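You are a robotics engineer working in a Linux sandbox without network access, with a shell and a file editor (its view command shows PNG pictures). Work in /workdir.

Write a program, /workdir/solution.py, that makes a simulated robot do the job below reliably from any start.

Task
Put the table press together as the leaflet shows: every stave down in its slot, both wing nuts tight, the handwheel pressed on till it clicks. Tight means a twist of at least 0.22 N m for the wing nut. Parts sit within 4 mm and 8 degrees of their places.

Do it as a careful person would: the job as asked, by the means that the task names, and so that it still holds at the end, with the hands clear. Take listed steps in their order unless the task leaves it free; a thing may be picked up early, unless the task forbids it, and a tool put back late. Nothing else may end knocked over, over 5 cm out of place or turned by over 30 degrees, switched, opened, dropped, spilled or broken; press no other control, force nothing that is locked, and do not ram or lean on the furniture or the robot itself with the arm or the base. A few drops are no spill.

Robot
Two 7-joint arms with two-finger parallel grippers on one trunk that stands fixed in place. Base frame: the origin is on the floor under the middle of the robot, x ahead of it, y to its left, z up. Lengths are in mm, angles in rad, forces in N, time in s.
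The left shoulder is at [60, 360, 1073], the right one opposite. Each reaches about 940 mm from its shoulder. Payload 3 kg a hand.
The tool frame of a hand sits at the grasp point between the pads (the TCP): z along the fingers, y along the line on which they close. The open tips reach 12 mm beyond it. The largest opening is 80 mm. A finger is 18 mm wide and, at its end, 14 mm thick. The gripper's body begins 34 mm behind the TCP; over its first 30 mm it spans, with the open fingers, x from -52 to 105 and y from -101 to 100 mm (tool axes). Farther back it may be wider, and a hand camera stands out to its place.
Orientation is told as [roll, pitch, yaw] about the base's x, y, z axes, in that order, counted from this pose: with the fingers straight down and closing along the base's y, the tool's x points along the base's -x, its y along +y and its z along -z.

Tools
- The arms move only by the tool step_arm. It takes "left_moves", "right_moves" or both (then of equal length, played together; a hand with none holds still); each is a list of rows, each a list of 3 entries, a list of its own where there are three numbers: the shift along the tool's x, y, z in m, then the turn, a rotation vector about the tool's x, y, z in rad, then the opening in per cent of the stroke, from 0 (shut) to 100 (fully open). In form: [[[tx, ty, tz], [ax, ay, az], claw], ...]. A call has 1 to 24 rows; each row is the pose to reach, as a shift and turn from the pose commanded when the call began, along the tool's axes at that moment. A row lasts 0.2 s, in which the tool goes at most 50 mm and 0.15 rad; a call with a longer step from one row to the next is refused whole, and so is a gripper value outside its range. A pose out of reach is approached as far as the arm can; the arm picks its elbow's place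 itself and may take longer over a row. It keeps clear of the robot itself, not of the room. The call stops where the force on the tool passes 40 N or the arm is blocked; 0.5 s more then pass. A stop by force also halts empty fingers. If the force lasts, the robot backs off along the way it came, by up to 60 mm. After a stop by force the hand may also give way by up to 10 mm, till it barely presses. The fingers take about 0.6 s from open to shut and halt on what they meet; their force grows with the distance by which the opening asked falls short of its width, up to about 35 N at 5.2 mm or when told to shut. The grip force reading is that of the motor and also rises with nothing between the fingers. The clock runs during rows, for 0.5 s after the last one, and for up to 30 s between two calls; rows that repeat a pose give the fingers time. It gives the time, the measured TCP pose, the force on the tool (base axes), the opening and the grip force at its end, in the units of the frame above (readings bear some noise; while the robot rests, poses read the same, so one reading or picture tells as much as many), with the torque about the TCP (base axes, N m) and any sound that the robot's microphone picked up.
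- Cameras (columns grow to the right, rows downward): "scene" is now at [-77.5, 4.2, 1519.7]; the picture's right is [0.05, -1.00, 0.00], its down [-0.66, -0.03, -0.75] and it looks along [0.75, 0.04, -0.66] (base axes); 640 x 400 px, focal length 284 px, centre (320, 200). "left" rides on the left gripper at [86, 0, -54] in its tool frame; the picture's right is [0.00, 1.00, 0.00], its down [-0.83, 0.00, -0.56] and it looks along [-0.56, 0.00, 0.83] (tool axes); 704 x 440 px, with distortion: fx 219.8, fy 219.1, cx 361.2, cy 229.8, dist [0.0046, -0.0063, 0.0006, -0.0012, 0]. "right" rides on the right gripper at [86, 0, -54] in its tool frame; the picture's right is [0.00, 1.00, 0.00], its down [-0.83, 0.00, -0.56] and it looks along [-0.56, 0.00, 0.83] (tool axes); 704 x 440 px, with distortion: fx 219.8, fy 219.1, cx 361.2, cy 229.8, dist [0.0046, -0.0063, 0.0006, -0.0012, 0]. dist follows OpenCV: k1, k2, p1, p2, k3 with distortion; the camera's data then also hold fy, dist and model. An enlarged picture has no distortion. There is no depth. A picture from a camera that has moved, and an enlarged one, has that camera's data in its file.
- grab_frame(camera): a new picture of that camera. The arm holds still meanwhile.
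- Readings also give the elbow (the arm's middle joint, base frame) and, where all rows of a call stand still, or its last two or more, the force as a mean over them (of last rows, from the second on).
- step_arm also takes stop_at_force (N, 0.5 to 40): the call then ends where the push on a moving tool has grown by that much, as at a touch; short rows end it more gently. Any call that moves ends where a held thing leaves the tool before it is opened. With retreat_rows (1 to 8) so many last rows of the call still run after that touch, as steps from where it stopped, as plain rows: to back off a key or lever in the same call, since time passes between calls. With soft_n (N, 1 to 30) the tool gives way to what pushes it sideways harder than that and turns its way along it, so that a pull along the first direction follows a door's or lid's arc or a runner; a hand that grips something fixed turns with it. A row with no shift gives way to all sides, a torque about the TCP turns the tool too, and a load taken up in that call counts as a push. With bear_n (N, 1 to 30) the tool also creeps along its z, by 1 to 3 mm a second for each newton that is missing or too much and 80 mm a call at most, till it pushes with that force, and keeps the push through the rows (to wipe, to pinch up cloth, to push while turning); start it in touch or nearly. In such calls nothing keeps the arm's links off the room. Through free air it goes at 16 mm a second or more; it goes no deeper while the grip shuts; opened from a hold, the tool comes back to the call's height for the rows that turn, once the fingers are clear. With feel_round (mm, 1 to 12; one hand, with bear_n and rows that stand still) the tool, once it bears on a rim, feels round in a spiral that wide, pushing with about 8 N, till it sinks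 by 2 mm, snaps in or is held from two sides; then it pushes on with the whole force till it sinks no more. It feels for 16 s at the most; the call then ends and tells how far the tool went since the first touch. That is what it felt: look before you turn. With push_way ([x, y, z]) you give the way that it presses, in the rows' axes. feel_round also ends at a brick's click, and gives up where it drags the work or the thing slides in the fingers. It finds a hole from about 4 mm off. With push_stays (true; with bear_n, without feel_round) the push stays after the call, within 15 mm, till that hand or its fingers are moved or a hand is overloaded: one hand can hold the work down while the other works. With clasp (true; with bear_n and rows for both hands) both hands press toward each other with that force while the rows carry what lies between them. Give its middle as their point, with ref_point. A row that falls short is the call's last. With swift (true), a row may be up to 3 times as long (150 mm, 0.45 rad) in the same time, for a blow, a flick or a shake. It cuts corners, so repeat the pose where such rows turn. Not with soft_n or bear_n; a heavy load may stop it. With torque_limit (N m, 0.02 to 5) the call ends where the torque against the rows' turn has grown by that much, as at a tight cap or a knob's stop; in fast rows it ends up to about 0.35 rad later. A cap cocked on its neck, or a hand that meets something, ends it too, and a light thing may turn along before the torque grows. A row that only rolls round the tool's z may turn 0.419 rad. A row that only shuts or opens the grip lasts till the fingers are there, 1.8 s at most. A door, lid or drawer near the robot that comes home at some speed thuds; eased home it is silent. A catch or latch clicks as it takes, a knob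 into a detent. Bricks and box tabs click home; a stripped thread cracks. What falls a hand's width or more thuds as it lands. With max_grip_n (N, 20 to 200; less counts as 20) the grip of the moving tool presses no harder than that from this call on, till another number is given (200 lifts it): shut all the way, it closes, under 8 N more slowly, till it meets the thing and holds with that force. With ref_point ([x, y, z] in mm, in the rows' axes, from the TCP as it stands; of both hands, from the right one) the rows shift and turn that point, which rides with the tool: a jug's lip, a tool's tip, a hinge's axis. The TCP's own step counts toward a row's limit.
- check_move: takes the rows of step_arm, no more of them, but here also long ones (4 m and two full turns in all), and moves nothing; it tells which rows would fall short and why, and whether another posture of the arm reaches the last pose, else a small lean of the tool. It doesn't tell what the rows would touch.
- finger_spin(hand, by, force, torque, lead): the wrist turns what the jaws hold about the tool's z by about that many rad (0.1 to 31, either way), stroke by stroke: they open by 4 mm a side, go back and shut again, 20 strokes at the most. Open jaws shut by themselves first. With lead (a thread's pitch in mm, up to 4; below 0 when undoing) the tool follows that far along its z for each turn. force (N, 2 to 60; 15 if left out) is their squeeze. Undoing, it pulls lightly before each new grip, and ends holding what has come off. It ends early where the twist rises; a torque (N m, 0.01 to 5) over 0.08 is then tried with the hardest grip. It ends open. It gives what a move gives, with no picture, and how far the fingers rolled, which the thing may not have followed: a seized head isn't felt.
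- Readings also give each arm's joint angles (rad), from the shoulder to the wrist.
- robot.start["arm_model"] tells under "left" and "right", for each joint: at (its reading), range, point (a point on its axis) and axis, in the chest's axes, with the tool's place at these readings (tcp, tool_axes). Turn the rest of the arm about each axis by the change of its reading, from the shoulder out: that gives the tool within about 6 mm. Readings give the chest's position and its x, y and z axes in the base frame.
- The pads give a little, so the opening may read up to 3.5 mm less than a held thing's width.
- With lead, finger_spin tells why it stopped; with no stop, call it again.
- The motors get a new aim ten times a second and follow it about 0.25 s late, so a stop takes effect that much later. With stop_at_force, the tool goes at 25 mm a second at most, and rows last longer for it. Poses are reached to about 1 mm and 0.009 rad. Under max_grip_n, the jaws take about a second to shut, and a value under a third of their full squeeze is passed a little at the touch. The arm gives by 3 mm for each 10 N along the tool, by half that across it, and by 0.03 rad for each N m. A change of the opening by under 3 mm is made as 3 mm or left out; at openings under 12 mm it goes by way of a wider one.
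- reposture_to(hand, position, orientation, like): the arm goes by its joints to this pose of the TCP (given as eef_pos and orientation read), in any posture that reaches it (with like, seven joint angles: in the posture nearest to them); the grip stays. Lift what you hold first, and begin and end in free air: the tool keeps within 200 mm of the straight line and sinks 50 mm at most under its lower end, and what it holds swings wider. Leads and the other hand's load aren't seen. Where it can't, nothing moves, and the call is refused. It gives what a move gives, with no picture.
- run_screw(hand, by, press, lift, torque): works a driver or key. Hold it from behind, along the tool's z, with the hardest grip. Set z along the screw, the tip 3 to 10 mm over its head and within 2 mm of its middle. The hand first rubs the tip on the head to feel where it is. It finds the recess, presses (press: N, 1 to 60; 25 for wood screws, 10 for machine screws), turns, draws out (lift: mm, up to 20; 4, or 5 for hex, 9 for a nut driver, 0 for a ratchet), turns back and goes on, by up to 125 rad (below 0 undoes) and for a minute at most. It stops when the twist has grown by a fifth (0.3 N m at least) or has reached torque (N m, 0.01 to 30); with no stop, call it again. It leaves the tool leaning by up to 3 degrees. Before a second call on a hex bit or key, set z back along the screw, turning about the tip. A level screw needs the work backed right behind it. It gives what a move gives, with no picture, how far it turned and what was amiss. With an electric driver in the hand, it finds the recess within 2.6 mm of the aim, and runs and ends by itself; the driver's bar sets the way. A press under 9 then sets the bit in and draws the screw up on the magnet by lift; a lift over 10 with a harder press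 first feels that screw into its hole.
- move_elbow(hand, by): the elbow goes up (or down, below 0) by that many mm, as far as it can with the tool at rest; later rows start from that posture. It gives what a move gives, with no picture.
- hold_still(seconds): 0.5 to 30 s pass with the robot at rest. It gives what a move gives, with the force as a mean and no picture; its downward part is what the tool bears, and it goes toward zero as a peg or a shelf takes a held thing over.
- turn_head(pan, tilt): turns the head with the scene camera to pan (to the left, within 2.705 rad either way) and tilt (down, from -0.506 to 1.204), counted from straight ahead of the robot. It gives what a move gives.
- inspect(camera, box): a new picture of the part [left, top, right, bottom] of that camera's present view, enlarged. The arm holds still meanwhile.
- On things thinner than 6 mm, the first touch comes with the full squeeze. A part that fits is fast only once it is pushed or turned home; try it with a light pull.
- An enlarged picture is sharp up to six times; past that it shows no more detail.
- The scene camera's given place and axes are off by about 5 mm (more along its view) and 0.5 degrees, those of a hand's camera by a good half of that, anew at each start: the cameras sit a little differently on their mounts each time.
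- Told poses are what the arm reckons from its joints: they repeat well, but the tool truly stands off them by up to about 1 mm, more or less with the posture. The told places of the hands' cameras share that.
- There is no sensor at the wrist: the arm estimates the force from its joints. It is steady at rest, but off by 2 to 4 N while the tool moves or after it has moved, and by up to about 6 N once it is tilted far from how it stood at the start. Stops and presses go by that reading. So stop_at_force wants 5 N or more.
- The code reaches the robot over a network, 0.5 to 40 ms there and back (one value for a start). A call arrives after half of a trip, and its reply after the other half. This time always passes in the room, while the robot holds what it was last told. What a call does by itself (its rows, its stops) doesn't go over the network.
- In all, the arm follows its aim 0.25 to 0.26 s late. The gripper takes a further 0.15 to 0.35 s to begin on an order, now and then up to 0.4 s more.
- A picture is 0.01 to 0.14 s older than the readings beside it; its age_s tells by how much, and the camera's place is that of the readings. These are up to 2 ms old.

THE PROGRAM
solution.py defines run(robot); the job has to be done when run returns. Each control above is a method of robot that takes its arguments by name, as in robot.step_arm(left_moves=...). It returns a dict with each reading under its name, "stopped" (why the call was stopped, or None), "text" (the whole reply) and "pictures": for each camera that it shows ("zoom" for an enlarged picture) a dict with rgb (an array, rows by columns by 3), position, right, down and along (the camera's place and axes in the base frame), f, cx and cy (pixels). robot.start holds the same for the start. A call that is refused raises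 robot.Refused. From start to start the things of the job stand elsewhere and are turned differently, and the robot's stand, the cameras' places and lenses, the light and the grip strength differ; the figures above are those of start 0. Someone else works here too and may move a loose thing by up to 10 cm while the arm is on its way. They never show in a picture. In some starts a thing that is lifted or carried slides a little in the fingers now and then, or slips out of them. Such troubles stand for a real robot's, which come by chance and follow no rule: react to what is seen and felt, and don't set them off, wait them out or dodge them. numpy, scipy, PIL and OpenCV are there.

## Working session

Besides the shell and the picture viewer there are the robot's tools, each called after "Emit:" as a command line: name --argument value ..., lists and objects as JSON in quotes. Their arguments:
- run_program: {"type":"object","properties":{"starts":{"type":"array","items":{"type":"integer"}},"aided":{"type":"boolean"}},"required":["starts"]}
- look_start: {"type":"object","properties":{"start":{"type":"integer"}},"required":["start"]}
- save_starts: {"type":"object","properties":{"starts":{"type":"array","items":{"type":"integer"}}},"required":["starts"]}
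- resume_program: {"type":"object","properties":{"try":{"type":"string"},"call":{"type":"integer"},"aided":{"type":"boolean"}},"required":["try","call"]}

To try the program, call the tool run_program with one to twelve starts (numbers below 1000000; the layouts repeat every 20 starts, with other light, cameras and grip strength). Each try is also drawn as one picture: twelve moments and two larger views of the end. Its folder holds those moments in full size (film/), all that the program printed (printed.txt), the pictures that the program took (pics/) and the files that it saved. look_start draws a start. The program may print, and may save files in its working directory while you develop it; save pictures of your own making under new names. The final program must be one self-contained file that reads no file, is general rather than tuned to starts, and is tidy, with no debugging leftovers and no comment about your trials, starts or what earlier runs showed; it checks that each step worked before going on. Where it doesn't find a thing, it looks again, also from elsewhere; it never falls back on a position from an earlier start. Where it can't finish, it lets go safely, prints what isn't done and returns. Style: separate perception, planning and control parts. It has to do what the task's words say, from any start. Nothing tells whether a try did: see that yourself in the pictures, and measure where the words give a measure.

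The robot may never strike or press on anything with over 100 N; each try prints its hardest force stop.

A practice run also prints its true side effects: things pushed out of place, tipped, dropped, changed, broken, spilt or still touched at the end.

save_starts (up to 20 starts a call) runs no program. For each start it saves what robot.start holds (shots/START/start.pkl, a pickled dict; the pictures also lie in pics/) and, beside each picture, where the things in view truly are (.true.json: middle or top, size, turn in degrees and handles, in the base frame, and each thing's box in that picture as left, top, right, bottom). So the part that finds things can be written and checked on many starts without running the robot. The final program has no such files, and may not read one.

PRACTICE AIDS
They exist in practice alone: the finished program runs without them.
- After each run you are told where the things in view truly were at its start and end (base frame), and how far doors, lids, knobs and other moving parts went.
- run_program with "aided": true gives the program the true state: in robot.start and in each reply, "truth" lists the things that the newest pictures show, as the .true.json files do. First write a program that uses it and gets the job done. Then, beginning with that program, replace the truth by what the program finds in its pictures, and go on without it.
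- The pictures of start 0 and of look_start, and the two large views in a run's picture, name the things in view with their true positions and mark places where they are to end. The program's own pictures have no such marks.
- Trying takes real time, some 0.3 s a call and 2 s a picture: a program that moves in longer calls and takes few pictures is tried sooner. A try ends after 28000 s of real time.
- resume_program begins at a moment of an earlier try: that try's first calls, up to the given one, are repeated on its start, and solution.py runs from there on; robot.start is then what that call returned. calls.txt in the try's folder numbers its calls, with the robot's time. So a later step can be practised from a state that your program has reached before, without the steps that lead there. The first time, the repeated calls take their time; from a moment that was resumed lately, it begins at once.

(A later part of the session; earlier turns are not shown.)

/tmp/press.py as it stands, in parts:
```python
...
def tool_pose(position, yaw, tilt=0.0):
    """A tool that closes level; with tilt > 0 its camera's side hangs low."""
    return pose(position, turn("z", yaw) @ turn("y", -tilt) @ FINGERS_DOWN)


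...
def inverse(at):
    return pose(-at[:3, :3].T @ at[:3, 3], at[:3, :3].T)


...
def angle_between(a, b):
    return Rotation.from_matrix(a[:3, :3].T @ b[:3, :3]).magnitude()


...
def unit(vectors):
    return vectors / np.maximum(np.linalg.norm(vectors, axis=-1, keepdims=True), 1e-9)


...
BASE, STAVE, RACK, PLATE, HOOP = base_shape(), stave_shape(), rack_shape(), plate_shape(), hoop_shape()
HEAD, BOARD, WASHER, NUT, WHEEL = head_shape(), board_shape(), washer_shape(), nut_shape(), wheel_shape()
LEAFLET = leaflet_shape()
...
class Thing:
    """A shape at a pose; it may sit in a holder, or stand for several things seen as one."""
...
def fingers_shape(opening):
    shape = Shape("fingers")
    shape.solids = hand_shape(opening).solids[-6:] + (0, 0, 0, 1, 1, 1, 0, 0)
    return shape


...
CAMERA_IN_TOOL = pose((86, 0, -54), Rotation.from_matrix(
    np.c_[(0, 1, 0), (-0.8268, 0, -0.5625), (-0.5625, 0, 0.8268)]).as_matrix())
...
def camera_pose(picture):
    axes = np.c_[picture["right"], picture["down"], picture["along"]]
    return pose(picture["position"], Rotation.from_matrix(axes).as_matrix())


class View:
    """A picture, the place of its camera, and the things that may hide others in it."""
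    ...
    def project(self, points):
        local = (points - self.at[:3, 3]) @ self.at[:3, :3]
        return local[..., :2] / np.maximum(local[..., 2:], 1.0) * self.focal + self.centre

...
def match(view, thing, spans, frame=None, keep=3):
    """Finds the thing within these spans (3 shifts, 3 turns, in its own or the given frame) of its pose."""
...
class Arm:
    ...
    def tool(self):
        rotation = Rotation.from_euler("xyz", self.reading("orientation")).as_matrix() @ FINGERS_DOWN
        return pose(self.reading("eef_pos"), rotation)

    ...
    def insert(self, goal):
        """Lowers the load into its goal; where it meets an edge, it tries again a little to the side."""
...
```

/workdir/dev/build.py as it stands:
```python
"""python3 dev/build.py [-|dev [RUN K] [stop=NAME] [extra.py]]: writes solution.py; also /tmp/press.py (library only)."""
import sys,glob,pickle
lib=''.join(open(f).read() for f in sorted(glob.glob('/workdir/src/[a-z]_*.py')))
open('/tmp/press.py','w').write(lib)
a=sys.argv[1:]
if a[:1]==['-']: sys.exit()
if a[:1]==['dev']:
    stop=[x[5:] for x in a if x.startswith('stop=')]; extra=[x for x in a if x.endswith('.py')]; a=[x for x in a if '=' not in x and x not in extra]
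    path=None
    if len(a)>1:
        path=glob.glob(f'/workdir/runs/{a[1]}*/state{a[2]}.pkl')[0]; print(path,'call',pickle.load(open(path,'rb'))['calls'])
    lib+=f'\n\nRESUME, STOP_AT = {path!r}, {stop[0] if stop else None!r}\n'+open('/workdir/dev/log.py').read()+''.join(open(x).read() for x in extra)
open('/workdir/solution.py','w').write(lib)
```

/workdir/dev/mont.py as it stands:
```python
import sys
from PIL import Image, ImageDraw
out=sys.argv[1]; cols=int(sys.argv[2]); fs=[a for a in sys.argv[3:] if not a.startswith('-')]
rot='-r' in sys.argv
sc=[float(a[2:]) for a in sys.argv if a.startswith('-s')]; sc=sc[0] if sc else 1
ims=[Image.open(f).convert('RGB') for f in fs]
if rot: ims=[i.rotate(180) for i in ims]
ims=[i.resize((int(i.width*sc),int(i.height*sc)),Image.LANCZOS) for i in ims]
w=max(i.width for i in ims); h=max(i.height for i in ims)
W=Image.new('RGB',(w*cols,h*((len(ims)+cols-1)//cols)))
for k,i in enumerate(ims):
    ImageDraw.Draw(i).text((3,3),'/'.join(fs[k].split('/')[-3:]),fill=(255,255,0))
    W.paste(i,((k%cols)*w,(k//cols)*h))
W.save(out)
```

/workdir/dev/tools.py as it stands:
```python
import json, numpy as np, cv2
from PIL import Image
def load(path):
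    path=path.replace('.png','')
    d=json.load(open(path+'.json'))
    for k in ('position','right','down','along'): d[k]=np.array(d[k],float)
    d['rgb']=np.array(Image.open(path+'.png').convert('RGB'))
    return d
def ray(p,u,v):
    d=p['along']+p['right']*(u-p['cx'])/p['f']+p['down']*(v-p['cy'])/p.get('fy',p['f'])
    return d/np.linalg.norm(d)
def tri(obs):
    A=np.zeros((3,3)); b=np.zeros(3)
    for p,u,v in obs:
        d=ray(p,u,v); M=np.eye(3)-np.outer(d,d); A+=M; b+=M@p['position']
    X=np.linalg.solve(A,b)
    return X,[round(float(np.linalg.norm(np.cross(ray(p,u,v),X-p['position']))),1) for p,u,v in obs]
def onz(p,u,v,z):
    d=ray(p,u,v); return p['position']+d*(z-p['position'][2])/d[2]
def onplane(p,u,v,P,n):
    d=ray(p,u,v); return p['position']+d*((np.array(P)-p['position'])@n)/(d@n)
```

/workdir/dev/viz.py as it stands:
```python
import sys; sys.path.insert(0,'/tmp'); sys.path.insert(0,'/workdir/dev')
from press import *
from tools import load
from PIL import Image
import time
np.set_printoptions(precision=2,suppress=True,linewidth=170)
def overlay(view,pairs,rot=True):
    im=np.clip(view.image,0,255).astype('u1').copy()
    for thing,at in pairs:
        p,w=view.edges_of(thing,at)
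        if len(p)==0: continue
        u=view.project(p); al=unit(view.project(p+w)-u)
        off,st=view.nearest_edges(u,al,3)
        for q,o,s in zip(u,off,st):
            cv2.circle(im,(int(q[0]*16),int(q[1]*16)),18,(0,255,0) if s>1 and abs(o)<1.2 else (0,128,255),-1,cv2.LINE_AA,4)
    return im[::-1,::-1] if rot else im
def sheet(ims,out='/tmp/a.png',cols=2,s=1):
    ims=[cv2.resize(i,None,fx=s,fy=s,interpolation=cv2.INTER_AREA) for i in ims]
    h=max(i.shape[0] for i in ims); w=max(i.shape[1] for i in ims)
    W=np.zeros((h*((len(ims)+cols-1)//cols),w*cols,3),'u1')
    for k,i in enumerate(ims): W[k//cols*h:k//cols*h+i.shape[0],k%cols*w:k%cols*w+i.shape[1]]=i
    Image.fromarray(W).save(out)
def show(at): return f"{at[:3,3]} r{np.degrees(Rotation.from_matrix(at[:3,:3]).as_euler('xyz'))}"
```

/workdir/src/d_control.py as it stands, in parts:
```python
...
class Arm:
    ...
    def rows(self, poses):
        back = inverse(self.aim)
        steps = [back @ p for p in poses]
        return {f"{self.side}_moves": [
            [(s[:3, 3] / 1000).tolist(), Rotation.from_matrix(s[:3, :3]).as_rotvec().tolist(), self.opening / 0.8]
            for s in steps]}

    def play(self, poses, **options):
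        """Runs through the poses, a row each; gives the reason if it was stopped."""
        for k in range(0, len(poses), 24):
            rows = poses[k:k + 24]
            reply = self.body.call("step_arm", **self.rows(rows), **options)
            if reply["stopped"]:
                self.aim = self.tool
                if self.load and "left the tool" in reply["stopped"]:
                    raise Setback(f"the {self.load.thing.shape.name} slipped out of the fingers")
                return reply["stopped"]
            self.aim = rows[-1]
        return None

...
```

Emit:
run_program --starts '[0]'

```text
start 0: the program crashed; ended at 375 s after 331 calls; force stops 0; side effects: none; picture: runs/022_start0/film.png
truly, at the start (base frame, mm): strainer plate middle [911.0, 445.0, 754.0], turned 148.0 degrees; hoop middle [866.0, 246.0, 755.0], turned 92.0 degrees; press head middle [886.0, -135.0, 797.0], turned -103.0 degrees; stave middle [628.0, 414.0, 798.0], turned -85.0 degrees; stave middle [632.0, 368.0, 798.0], turned -85.0 degrees; stave middle [637.0, 322.0, 798.0], turned -85.0 degrees; stave middle [641.0, 276.0, 798.0], turned -85.0 degrees; stave middle [674.0, 418.0, 798.0], turned -85.0 degrees; stave middle [678.0, 372.0, 798.0], turned -85.0 degrees; stave middle [682.0, 326.0, 798.0], turned -85.0 degrees; stave middle [687.0, 281.0, 798.0], turned -85.0 degrees; stave middle [719.0, 422.0, 798.0], turned -85.0 degrees; stave middle [724.0, 377.0, 798.0], turned -85.0 degrees; stave middle [728.0, 331.0, 798.0], turned -85.0 degrees; stave middle [733.0, 285.0, 798.0], turned -85.0 degrees; washer middle [644.0, -273.0, 762.0], turned -77.0 degrees
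truly, at the end (base frame, mm): strainer plate middle [790.0, 50.0, 797.0], turned 162.0 degrees; hoop middle [866.0, 246.0, 755.0], turned 92.0 degrees; press head middle [886.0, -135.0, 797.0], turned -103.0 degrees; stave middle [821.0, 104.0, 825.0], turned -120.0 degrees; stave middle [844.0, 19.0, 825.0], turned 150.0 degrees; stave middle [844.0, 81.0, 825.0], turned -150.0 degrees; stave middle [853.0, 50.0, 825.0], turned -180.0 degrees; stave middle [759.0, 104.0, 825.0], turned 120.0 degrees; stave middle [790.0, 112.0, 825.0], turned -91.0 degrees; stave middle [790.0, -13.0, 825.0], turned -91.0 degrees; stave middle [821.0, -4.0, 825.0], turned -60.0 degrees; stave middle [719.0, 422.0, 798.0], turned -84.0 degrees; stave middle [724.0, 377.0, 798.0], turned -84.0 degrees; stave middle [728.0, 331.0, 798.0], turned -84.0 degrees; stave middle [759.0, -4.0, 825.0], turned -120.0 degrees; washer middle [644.0, -273.0, 762.0], turned -77.0 degrees
lt 0 lean 0 cost 7 0s
[238]   see rack d[ 0.6  0.2 -0.2]r[0.  0.  0.1] s=0.83 n=268
[242]   grasp w=8.2
[247]   see stave d[ 0.6 -0.6 -0.2]r[-0.4  0.  -0. ] s=1.00 n=35
[249]   see stave d[ 0.   0.6 -0.5]r[ 0.3  0.  -0. ] s=0.96 n=26
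[249]   see base d[-0.3 -0.9 -0.1]r[ 0.   0.  -0.1] s=0.88 n=188
[252]   sink False [-0.4 -0.8 -0.1]
[257]   see stave d[ 0.2 -0.4 -0.6]r[-0.5  0.5 -0.4] s=0.97 n=38
[257] === 9 the stave at -120 degrees clock=345.8 real=413
[257] plan left stave at [732.5 286.2] tilt 5 lean 0 cost 11 1s
[260]   see rack d[ 0.2 -0.5 -0. ]r[ 0.1 -0.  -0.1] s=0.80 n=252
[264]   grasp w=8.2
[269]   see stave d[ 0.9 -0.6 -0.2]r[-0.3 -0.4  0. ] s=0.90 n=35
[271]   see stave d[-1.   0.2 -0.1]r[ 0.1  0.7 -0. ] s=0.88 n=23
[271]   see base d[-0.6 -0.4  0.2]r[ 0. -0.  0.] s=0.86 n=185
[274]   sink False [ 1.  -0.1  0.5]
[279]   see stave d[-0.1  0.3 -1.1]r[ 0.4 -0.4 -0.2] s=0.94 n=38
[279] === 10 the stave at 150 degrees clock=370.5 real=440
[279] plan left stave at [728.3 331.4] tilt 0 lean 0 cost 9 0s
[280] falls short left [754.9  -1.2 973.4]r[179.9  -4.7 -29.8] [728.3 331.4 948.1]r[ 180.    -0.  -174.5] [0.84, 0.93, -0.64, 1.07, 0.55, 1.21, -3.4] left hand would fall short: row 13, 14, 15, 16 (row 13: joint 7 at its end (1 is at the shoulder); short by 9.0 mm and 2.339 rad; another posture of the arm reaches the last pose)
[320] SETBACK the left hand finds no free way
Gave up: the left hand finds no free way
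[321] falls short left [754.9  -1.2 973.4]r[179.9  -4.7 -29.8] [ 420.  470. 1120.]r[180.   0. 180.] [0.84, 0.93, -0.64, 1.07, 0.55, 1.21, -3.4] left hand would fall short: row 13, 14 (row 13: joint 2, 7 at its end (1 is at the shoulder); short by 16.0 mm and 2.059 rad; another posture of the arm reaches the last pose)
[331] SETBACK the left hand finds no free way
Traceback (most recent call last):
  File "solution.py", line 1733, in run
    try: job.run()
         ~~~~~~~^^
  File "solution.py", line 1656, in run
    self.use(None)
    ~~~~~~~~^^^^^^
  File "solution.py", line 1421, in use
    arm.travel(self.things, PARKS[arm.side])
    ~~~~~~~~~~^^^^^^^^^^^^^^^^^^^^^^^^^^^^^^
  File "solution.py", line 1273, in travel
    raise Setback(f"the {self.side} hand finds no free way")
<run_path>.Setback: the left hand finds no free way
```

```bash
cd /workdir; dev/p 022 9 130
```

```text
[15]   see base d[-7.4  5.5  1.3]r[-0.   0.1  0.1] s=0.98 n=399
[15] calib [789.6  50.7 741.2]r[ 0. -0.  0.] [-0.5  1.8  2.1]r[0.1 0.1 0.1]
[15]   see base d[ 0.  0. -0.]r[ 0. -0. -0.] s=0.98 n=399
[15]   see base d[ 0. -0.  0.]r[ 0. -0. -0.] s=0.95 n=421
[15]   see base d[-0. -0. -0.]r[-0.  0.  0.] s=0.98 n=392
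[18]   see board d[ 2.6  3.1 -0.1]r[0.  0.  0.1] s=0.86 n=424
[19]   see handwheel d[ 1.  -0.4 -0.1]r[ 0.  -0.   0.7] s=0.87 n=137
[20]   see press head d[ 2.  -1.4 -0.3]r[ 0.  -0.   0.1] s=0.92 n=169
[31]   see base d[-1.   3.3  0.6]r[ 0.2 -0.1 -0.2] s=0.97 n=399
[31] calib [790.5  50.9 741.2]r[ 0.  -0.  -0.1] [-1.5  1.9  1.6]r[ 0.1 -0.3 -0.2]
[31]   see base d[ 0. -0. -0.]r[ 0. -0. -0.] s=0.97 n=396
[31]   see base d[ 0.  -0.  -0.1]r[ 0. -0.  0.] s=0.94 n=407
[31]   see base d[-0.1  0.   0.1]r[ 0. -0. -0.] s=0.98 n=390
[34]   see rack d[ 1.9 -2.5 -0.2]r[0.  0.1 0. ] s=0.77 n=596
[35]   see hoop d[-1.5 -2.1 -0.6]r[0.  0.1 0. ] s=0.94 n=135
[36]   see strainer plate d[-2.7 -4.2 -0.2]r[-0.  0.  0.] s=0.89 n=100
[36] === 0 the strainer plate clock=58.5 real=75
[36] plan left strainer plate at [910.8 445.2] tilt 25 lean 0 cost 13 RELAY [658.  158.3 741.2]r[ 0.  0. 15.] 1s
[39]   see strainer plate d[-0.2  0.4 -0.1]r[ 0.  0. -0.] s=0.91 n=100
[43]   grasp w=17.2
[48]   see strainer plate d[-0.1  0.9 -0.1]r[ 0.4 -0.1  0.2] s=0.94 n=73
[50]   see strainer plate d[0.2 0.1 0.2]r[-0.1 -0.4 -0. ] s=0.85 n=73
[50]   see base d[-0.  -0.1  0.4]r[ 0.  0. -0.] s=0.87 n=64
[53]   sink False [ 0.6 -0.8 -0.5]
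[55] plan left strainer plate at [658.7 157.4] tilt 5 lean 0 cost 6 1s
[58]   see strainer plate d[ 0.5  0.1 -0.3]r[ 0. -0. -0.] s=0.96 n=100
[62]   grasp w=17.4
[67]   see strainer plate d[0.8 0.5 0.9]r[-0.  -0.1 -0. ] s=0.90 n=68
[69]   see strainer plate d[ 0.1  0.2 -0.1]r[-0.  0.  0.] s=0.93 n=69
[69]   see base d[ 0.  -0.3 -0.1]r[ 0.  0. -0.] s=0.97 n=205
[72]   sink False [-0.5 -0.1  0.8]
[77]   see strainer plate d[-0.  -0.3  0.7]r[ 0.1  0.  -0. ] s=0.99 n=100
[77] === 1 the stave at 0 degrees clock=108.0 real=132
[77] plan left stave at [640.8 277.1] tilt 10 lean 12 cost 23 2s
[80]   see rack d[ 0.4 -0.1 -0.7]r[-0.  0. -0.] s=0.80 n=575
[84]   grasp w=8.2
[89]   see stave d[-0.5  0.3 -0.5]r[ 0.1  0.2 -0. ] s=0.90 n=35
[91]   see stave d[-0.3  0.1  0. ]r[ 0.   0.1 -0. ] s=0.92 n=36
[91]   see base d[-0.1 -0.1 -0.1]r[0. 0. 0.] s=0.92 n=283
[94]   sink False [-0.  -0.3 -1.3]
[100]   see stave d[ 0.   0.  -1.2]r[-0.  -0.3 -0.6] s=0.95 n=45
[100] === 2 the stave at 30 degrees clock=137.6 real=163
[100] plan left stave at [636.9 322.8] tilt 5 lean 27 cost 31 4s
[103]   see rack d[ 0.   0.3 -0.5]r[0.  0.  0.1] s=0.83 n=464
[107]   grasp w=8.2
[112]   see stave d[ 0.4  0.1 -0.6]r[-0.1 -0.  -0. ] s=0.95 n=35
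[114]   see stave d[-0.6  0.4 -0.1]r[ 0.2  0.3 -0. ] s=0.84 n=35
[114]   see base d[-0.3 -0.3  0.2]r[-0.   0.   0.1] s=0.94 n=252
[117]   sink False [ 1.1  0.5 -0.4]
[123]   see stave d[ 0.3  0.8 -0.5]r[ 0.3 -0.5 -0.6] s=0.70 n=54
[123] === 3 the stave at -30 degrees clock=169.4 real=198
[123] plan left stave at [632.5 368.8] tilt 0 lean 27 cost 25 5s
[126]   see rack d[-0.6  0.1 -0.5]r[0. 0. 0.] s=0.87 n=438
[130]   grasp w=8.2
[135]   see stave d[ 0.5 -0.1 -0.3]r[-0.2  0.1 -0. ] s=0.96 n=36
[137]   see stave d[-1.1 -0.  -0.1]r[-0.1  0.6 -0. ] s=0.93 n=33
[137]   see base d[-0.2 -0.2  0. ]r[0. 0. 0.] s=0.92 n=204
[140]   sink False [ 0.4 -0.6 -0.7]
[146]   see stave d[-0.2  0.4 -1.1]r[ 0.3 -0.5 -0.6] s=0.82 n=38
[146] === 4 the stave at 60 degrees clock=203.0 real=243
[146] plan left stave at [627.6 414.6] tilt 5 lean 0 cost 10 0s
[149]   see rack d[ 0.1  0.1 -0.2]r[-0.  0.  0.] s=0.83 n=425
[153]   grasp w=8.2
[158]   see stave d[0.3 0.6 0.2]r[ 0.3 -0.2 -0. ] s=0.86 n=35
[160]   see stave d[-0.4  0.1 -0.4]r[-0.   0.3 -0. ] s=0.89 n=35
[160]   see base d[-0.   0.  -0.1]r[-0.  -0.   0.1] s=0.89 n=252
[163]   sink False [ 0.4 -0.4 -0.3]
[168]   see stave d[ 0.1  0.1 -1.7]r[-0.  -0.5 -0.2] s=0.98 n=36
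[168] === 5 the stave at -60 degrees clock=231.1 real=275
[168] plan left stave at [686.6 281.7] tilt 5 lean 27 cost 25 4s
[171]   see rack d[ 0.4 -0.1 -0.3]r[ 0.   0.  -0.2] s=0.77 n=416
[175]   grasp w=8.2
[180]   see stave d[ 0.5  0.1 -0.5]r[-0.1 -0.  -0. ] s=0.98 n=36
[182]   see stave d[-0.1 -0.1  0.3]r[-0.1  0.1 -0. ] s=0.90 n=36
[182]   see base d[-0.5  0.6  0.3]r[ 0. -0. -0.] s=0.92 n=208
[185]   sink False [ 1.1 -0.4  0.2]
[191]   see stave d[-0.4  0.2 -1.5]r[-0.1  0.4  0.7] s=0.94 n=42
[191] === 6 the stave at -90 degrees clock=261.7 real=315
[191] plan left stave at [682.6 327.4] tilt 60 lean 0 cost 32 3s
[194]   see rack d[-1.1 -0.3 -0.4]r[ 0.  0. -0.] s=0.66 n=294
[198]   grasp w=8.5
[203]   see stave d[ 0.5  1.1 -0.4]r[ 0.5 -0.1  0.4] s=0.90 n=29
[205]   see stave d[ 0.6  0.2 -0.1]r[ 0.1 -0.2  0. ] s=0.85 n=29
[205]   see base d[-0.6  0.3  0.1]r[ 0. -0. -0.] s=0.80 n=149
[208]   sink False [ 0.7  0.2 -0.3]
[213]   see stave d[ 0.   0.5 -0.3]r[ 0.2 -0.2 -0.1] s=0.94 n=36
[213] === 7 the stave at 90 degrees clock=291.3 real=350
[213] plan left stave at [677.3 372.8] tilt 60 lean 0 cost 32 3s
[216]   see rack d[ 0.1  0.3 -0.2]r[0.  0.  0.2] s=0.68 n=252
[220]   grasp w=8.5
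[225]   see stave d[ 0.3  0.9 -0.6]r[0.4 0.1 0.3] s=0.95 n=29
[227]   see stave d[0.2 0.2 0.1]r[ 0.1 -0.1  0. ] s=0.92 n=29
[227]   see base d[-0.6  0.1 -0.1]r[-0. -0.  0.] s=0.74 n=137
[230]   sink False [0.2 0.2 0.4]
[235]   see stave d[ 0.  -0.  -0.4]r[0.1 0.1 0.1] s=0.84 n=36
[235] === 8 the stave at 120 degrees clock=319.8 real=386
[235] plan left stave at [672.9 418.9] tilt 0 lean 0 cost 7 0s
[238]   see rack d[ 0.6  0.2 -0.2]r[0.  0.  0.1] s=0.83 n=268
[242]   grasp w=8.2
[247]   see stave d[ 0.6 -0.6 -0.2]r[-0.4  0.  -0. ] s=1.00 n=35
[249]   see stave d[ 0.   0.6 -0.5]r[ 0.3  0.  -0. ] s=0.96 n=26
[249]   see base d[-0.3 -0.9 -0.1]r[ 0.   0.  -0.1] s=0.88 n=188
[252]   sink False [-0.4 -0.8 -0.1]
[257]   see stave d[ 0.2 -0.4 -0.6]r[-0.5  0.5 -0.4] s=0.97 n=38
[257] === 9 the stave at -120 degrees clock=345.8 real=413
[257] plan left stave at [732.5 286.2] tilt 5 lean 0 cost 11 1s
[260]   see rack d[ 0.2 -0.5 -0. ]r[ 0.1 -0.  -0.1] s=0.80 n=252
[264]   grasp w=8.2
[269]   see stave d[ 0.9 -0.6 -0.2]r[-0.3 -0.4  0. ] s=0.90 n=35
[271]   see stave d[-1.   0.2 -0.1]r[ 0.1  0.7 -0. ] s=0.88 n=23
[271]   see base d[-0.6 -0.4  0.2]r[ 0. -0.  0.] s=0.86 n=185
[274]   sink False [ 1.  -0.1  0.5]
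[279]   see stave d[-0.1  0.3 -1.1]r[ 0.4 -0.4 -0.2] s=0.94 n=38
[279] === 10 the stave at 150 degrees clock=370.5 real=440
[279] plan left stave at [728.3 331.4] tilt 0 lean 0 cost 9 0s
[280] falls short left [754.9  -1.2 973.4]r[179.9  -4.7 -29.8] [728.3 331.4 948.1]r[ 180.    -0.  -174.5] [0.84, 0.93, -0.64, 1.07, 0.55, 1.21, -3.4] left hand would fall
[320] SETBACK the left hand finds no free way
Gave up: the left hand finds no free way
[321] falls short left [754.9  -1.2 973.4]r[179.9  -4.7 -29.8] [ 420.  470. 1120.]r[180.   0. 180.] [0.84, 0.93, -0.64, 1.07, 0.55, 1.21, -3.4] left hand would fall short
[331] SETBACK the left hand finds no free way
Traceback (most recent call last):
```

```bash
cd /workdir; python3 - <<'E'
s=open('src/d_control.py').read()
a=s.index('        back = inverse(self.aim)'); b=s.index('    def play(')
s=s[:a]+'''        rows, turned = [], np.zeros(3)
        for step in inverse(self.aim) @ np.array(poses):
            short = Rotation.from_matrix(step[:3, :3]).as_rotvec()
            turned = min((short, short - 2 * math.pi * unit(short)), key=lambda way: np.linalg.norm(way - turned))
            rows.append([(step[:3, 3] / 1000).tolist(), turned.tolist(), self.opening / 0.8])
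        return {f"{self.side}_moves": rows}

'''+s[b:]
s=s.replace('''        for k in range(0, len(poses), 24):
            rows = poses[k:k + 24]
''','''        while poses:
            count = next((k for k, p in enumerate(poses[:24]) if k and angle_between(self.aim, p) > 2.6), 24)
            rows, poses = poses[:count], poses[count:]
''')
open('src/d_control.py','w').write(s)
E
python3 dev/build.py dev 022 10
```

```text
/workdir/runs/022_start0/state10.pkl call 279
```

Emit:
resume_program --try "022_start0" --call 279

```text
start 0: the program ran to its end; ended at 439 s after 57 calls; force stops 0; side effects: torchietto stave is still touched; picture: runs/023_start0/film.png
truly, at the start (base frame, mm): strainer plate middle [911.0, 445.0, 754.0], turned 148.0 degrees; hoop middle [866.0, 246.0, 755.0], turned 92.0 degrees; press head middle [886.0, -135.0, 797.0], turned -103.0 degrees; stave middle [628.0, 414.0, 798.0], turned -85.0 degrees; stave middle [632.0, 368.0, 798.0], turned -85.0 degrees; stave middle [637.0, 322.0, 798.0], turned -85.0 degrees; stave middle [641.0, 276.0, 798.0], turned -85.0 degrees; stave middle [674.0, 418.0, 798.0], turned -85.0 degrees; stave middle [678.0, 372.0, 798.0], turned -85.0 degrees; stave middle [682.0, 326.0, 798.0], turned -85.0 degrees; stave middle [687.0, 281.0, 798.0], turned -85.0 degrees; stave middle [719.0, 422.0, 798.0], turned -85.0 degrees; stave middle [724.0, 377.0, 798.0], turned -85.0 degrees; stave middle [728.0, 331.0, 798.0], turned -85.0 degrees; stave middle [733.0, 285.0, 798.0], turned -85.0 degrees; washer middle [644.0, -273.0, 762.0], turned -77.0 degrees
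truly, at the end (base frame, mm): strainer plate middle [790.0, 50.0, 797.0], turned 162.0 degrees; hoop middle [866.0, 246.0, 755.0], turned 92.0 degrees; press head middle [886.0, -135.0, 797.0], turned -103.0 degrees; stave middle [821.0, 104.0, 825.0], turned -120.0 degrees; stave middle [844.0, 19.0, 825.0], turned 150.0 degrees; stave middle [844.0, 81.0, 825.0], turned -150.0 degrees; stave middle [853.0, 50.0, 825.0], turned -180.0 degrees; stave middle [759.0, 104.0, 825.0], turned 120.0 degrees; stave middle [790.0, 112.0, 825.0], turned -91.0 degrees; stave middle [790.0, -13.0, 825.0], turned -91.0 degrees; stave middle [821.0, -4.0, 825.0], turned -60.0 degrees; stave middle [719.0, 422.0, 798.0], turned -84.0 degrees; stave middle [724.0, 377.0, 798.0], turned -84.0 degrees; stave middle [421.0, 472.0, 1075.0], turned -90.0 degrees; stave middle [759.0, -4.0, 825.0], turned -120.0 degrees; washer middle [644.0, -273.0, 762.0], turned -77.0 degrees
..............................................................................................................................................................................................................................................................................................................................................................................................................................................................................................................................................................................................................................................................................................................................................................................................................................................................................................................................................................................................................................................................................................................................................................................................................................................................................................................................................................................................................................................................................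.....................................................................................................................................................................................................................................................................................................................................................................................................................................................................................................................................................................................................................................................................................................................................................................................................................................................................................................................................................................................................................................................................................................................
```

```bash
cd /workdir; dev/p 023 | grep -v 'see rack\|grasp w=8'
```

```text
[279] === 10 the stave at 150 degrees clock=None real=262
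[279] plan left stave at [728.3 331.4] tilt 0 lean 0 cost 9 0s
[292]   see stave d[1.1 0.3 0.1]r[ 0.1 -0.4 -0. ] s=0.69 n=35
[292]   see stave d[0.9 0.1 1. ]r[-0.2 -1.4 -0. ] s=0.84 n=35
[294]   see stave d[-4.4  0.1  0.7]r[-0.   2.5 -0. ] s=0.92 n=36
[294]   see base d[-0.5  0.1  0.2]r[ 0. -0. -0.] s=0.84 n=126
[297] STOP stopped in row 6 (left hand): the force on the tool changed by as much [] F [ 0.4 -1.   3.8] p [738.   83.5 887.3] w 8.2
[297]   sink True [ 0.9 -0.1 19. ]
[300] STOP stopped in row 5 (left hand): the force on the tool changed by as much [] F [-0.7 -1.   2.8] p [738.2  83.5 887.3] w 8.2
[300]   sink True [ 1.1 -0.1 19. ]
[303] STOP stopped in row 5 (left hand): the force on the tool changed by as much [] F [ 0.9 -0.8  2.2] p [735.8  83.6 887.5] w 8.2
[303]   sink True [-1.3  0.  19.2]
[306] STOP stopped in row 5 (left hand): the force on the tool changed by as much [] F [-0.1 -1.4  3.6] p [736.4  84.5 887.6] w 8.2
[306]   sink True [-0.7  0.9 19.3]
[309] STOP stopped in row 5 (left hand): the force on the tool changed by as much [] F [-0.6 -1.5  3. ] p [736.3  82.5 887.5] w 8.2
[309]   sink True [-0.8 -1.1 19.2]
[312] STOP stopped in row 5 (left hand): the force on the tool changed by as much [] F [-0.1  0.3  3.9] p [738.8  84.5 887.4] w 8.2
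[312]   sink True [ 1.7  0.9 19.1]
[315] STOP stopped in row 6 (left hand): the force on the tool changed by as much [] F [-0.5 -2.2  2.3] p [736.4  82.5 887.4] w 8.2
[315]   sink True [-0.7 -1.1 19.1]
[318] STOP stopped in row 5 (left hand): the force on the tool changed by as much [] F [ 0.5 -0.6  2.9] p [737.6  82.7 887.3] w 8.2
[318]   sink True [ 0.5 -0.9 19. ]
[321] STOP stopped in row 5 (left hand): the force on the tool changed by as much [] F [ 0.3 -0.8  2.1] p [736.5  84.5 887.7] w 8.2
[321]   sink True [-0.6  0.9 19.4]
[324] STOP stopped in row 5 (left hand): the force on the tool changed by as much [] F [ 0.1 -0.2  2.8] p [739.1  84.  887.5] w 8.2
[324]   sink True [ 2.   0.4 19.2]
[327] STOP stopped in row 5 (left hand): the force on the tool changed by as much [] F [1.1 0.3 3.2] p [735.8  83.9 887.5] w 8.2
[327]   sink True [-1.3  0.3 19.2]
[330] STOP stopped in row 5 (left hand): the force on the tool changed by as much [] F [-0.4 -0.6  2.9] p [736.2  85.6 887.7] w 8.2
[330]   sink True [-0.9  2.  19.4]
[333] STOP stopped in row 5 (left hand): the force on the tool changed by as much [] F [ 1.  -1.   3.6] p [737.4  82.  887.1] w 8.2
[333]   sink True [ 0.3 -1.6 18.8]
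[334] SETBACK the stave doesn't go in
Gave up: the stave doesn't go in
[336] end clock=439.4 real=319
```

```bash
cd /workdir; ls runs/023*/pics | grep png | tail -8; python3 dev/mont.py /tmp/a.png 2 -r runs/023*/pics/29[24]_zoom.png runs/022*/pics/2{69,71}_zoom.png
```

```text
314_zoom.png
319_zoom.png
328_zoom.png
330_zoom.pngTraceback (most recent call last):
  File "/workdir/dev/mont.py", line 6, in <module>
    ims=[Image.open(f).convert('RGB') for f in fs]
         ~~~~~~~~~~^^^
    fp = builtins.open(filename, "rb")
FileNotFoundError: [Errno 2] No such file or directory: 'runs/023*/pics/29[24]_zoom.png'
```

View /tmp/a.png

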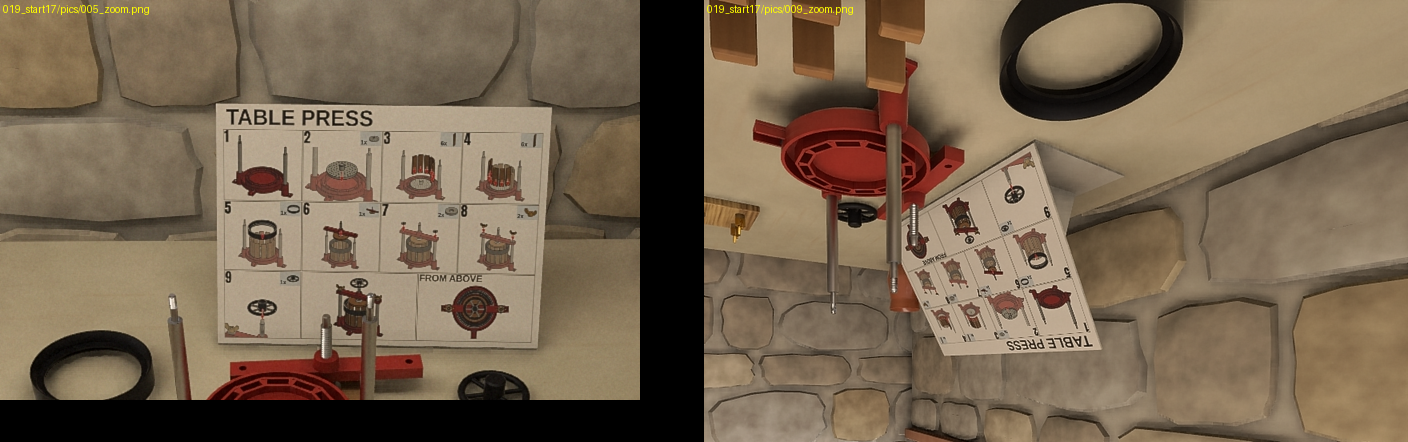

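```bash
cd /workdir; ls runs/023*/pics | grep png | tail -7; tail -n +276 runs/023*/calls.txt | head -22; ls runs/022*/pics | grep png | tail -5;  f=$(ls runs/023*/pics/*.png | tail -2); g=$(ls runs/022*/pics/*.png | tail -3 | head -2); python3 dev/mont.py /tmp/a.png 2 -r $f $g
```

```text
314_zoom.png
319_zoom.png
328_zoom.png
330_zoom.png
276 369.5 s step_arm
277 369.6 s check_move
278 370.5 s step_arm
279 370.5 s inspect
280 370.9 s check_move
281 375.4 s step_arm
282 378.2 s step_arm
283 378.2 s inspect
284 380.1 s step_arm
285 380.9 s step_arm
286 382.4 s step_arm
287 383.6 s step_arm
288 384.7 s step_arm
289 386.1 s step_arm
290 386.1 s check_move
291 388.8 s step_arm
292 388.9 s inspect
293 391.3 s step_arm
294 391.3 s inspect
295 392.6 s step_arm
296 393.6 s step_arm
297 395.2 s step_arm
290_zoom.png
293_zoom.png
303_zoom.png
305_zoom.png
313_zoom.png
```

View /tmp/a.png

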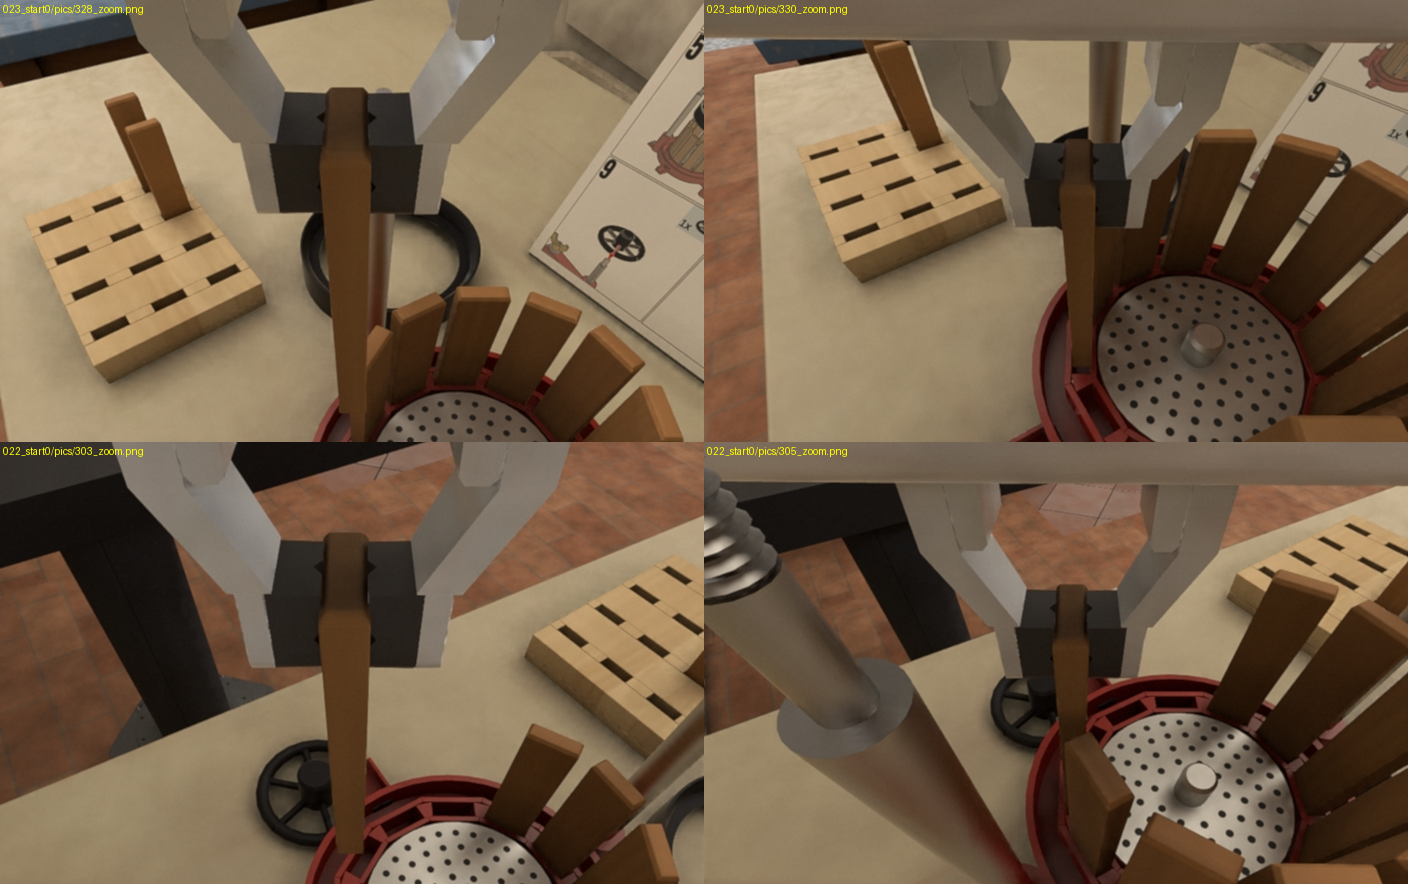

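```bash
cd /workdir; python3 dev/build.py -; cat >> dev/viz.py <<'E'
import pickle,glob
SHAPES={s.name:s for s in (BASE,STAVE,RACK,PLATE,HOOP,HEAD,BOARD,WASHER,NUT,WHEEL,LEAFLET)}
def state(run,k):
    d=pickle.load(open(glob.glob(f'/workdir/runs/{run}*/state{k}.pkl')[0],'rb'))
    T=[Thing(SHAPES[n],at) for n,at,_ in d['things']]
    for t,(_,_,h) in zip(T,d['things']): t.holder=None if h is None else T[h]
    return d,T
def pic(run,k): return load(glob.glob(f'/workdir/runs/{run}*/pics/{k:03d}_*.png')[0])
def crop(im,view,p,half=60,s=4):
    u=view.project(p).round().astype(int); im=np.pad(im,((half,half),(half,half),(0,0)))
    return cv2.resize(im[u[1]:u[1]+2*half,u[0]:u[0]+2*half][::-1,::-1],None,fx=s,fy=s,interpolation=cv2.INTER_CUBIC)
E
cat > /tmp/t7.py <<'E'
import sys; sys.path.insert(0,'/workdir/dev')
from viz import *
d,T=state('022',10); ims=[]
for k in (328,330):
    p=pic('023',k); tool=camera_pose(p)@inverse(CAMERA_IN_TOOL)
    v=View(p,d['arms']['left'][0],[t for t in T if t.holder is T[0]]+[T[0],Thing(fingers_shape(8),tool)])
    st=Thing(STAVE,tool@inverse(tool_pose((0,0,94),0,0)))
    m=match(v,st,(3,.7,3,.025,.06,.01),tool); print(show(inverse(st.at)@m.at),m.support)
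    ims+=[crop(p['rgb'],v,st.place,45,4),crop(overlay(v,[(st,st.at)],False),v,st.place,45,4),crop(overlay(v,[(st,m.at)],False),v,st.place,45,4)]
sheet(ims,cols=3)
E
python3 /tmp/t7.py
```

```text
[-2.33 -0.57 -0.02] r[-0.45  1.33 -0.03] 0.8707637268301203
[-3.41 -0.21  0.35] r[-0.16  1.56 -0.01] 0.9351076314767598
```

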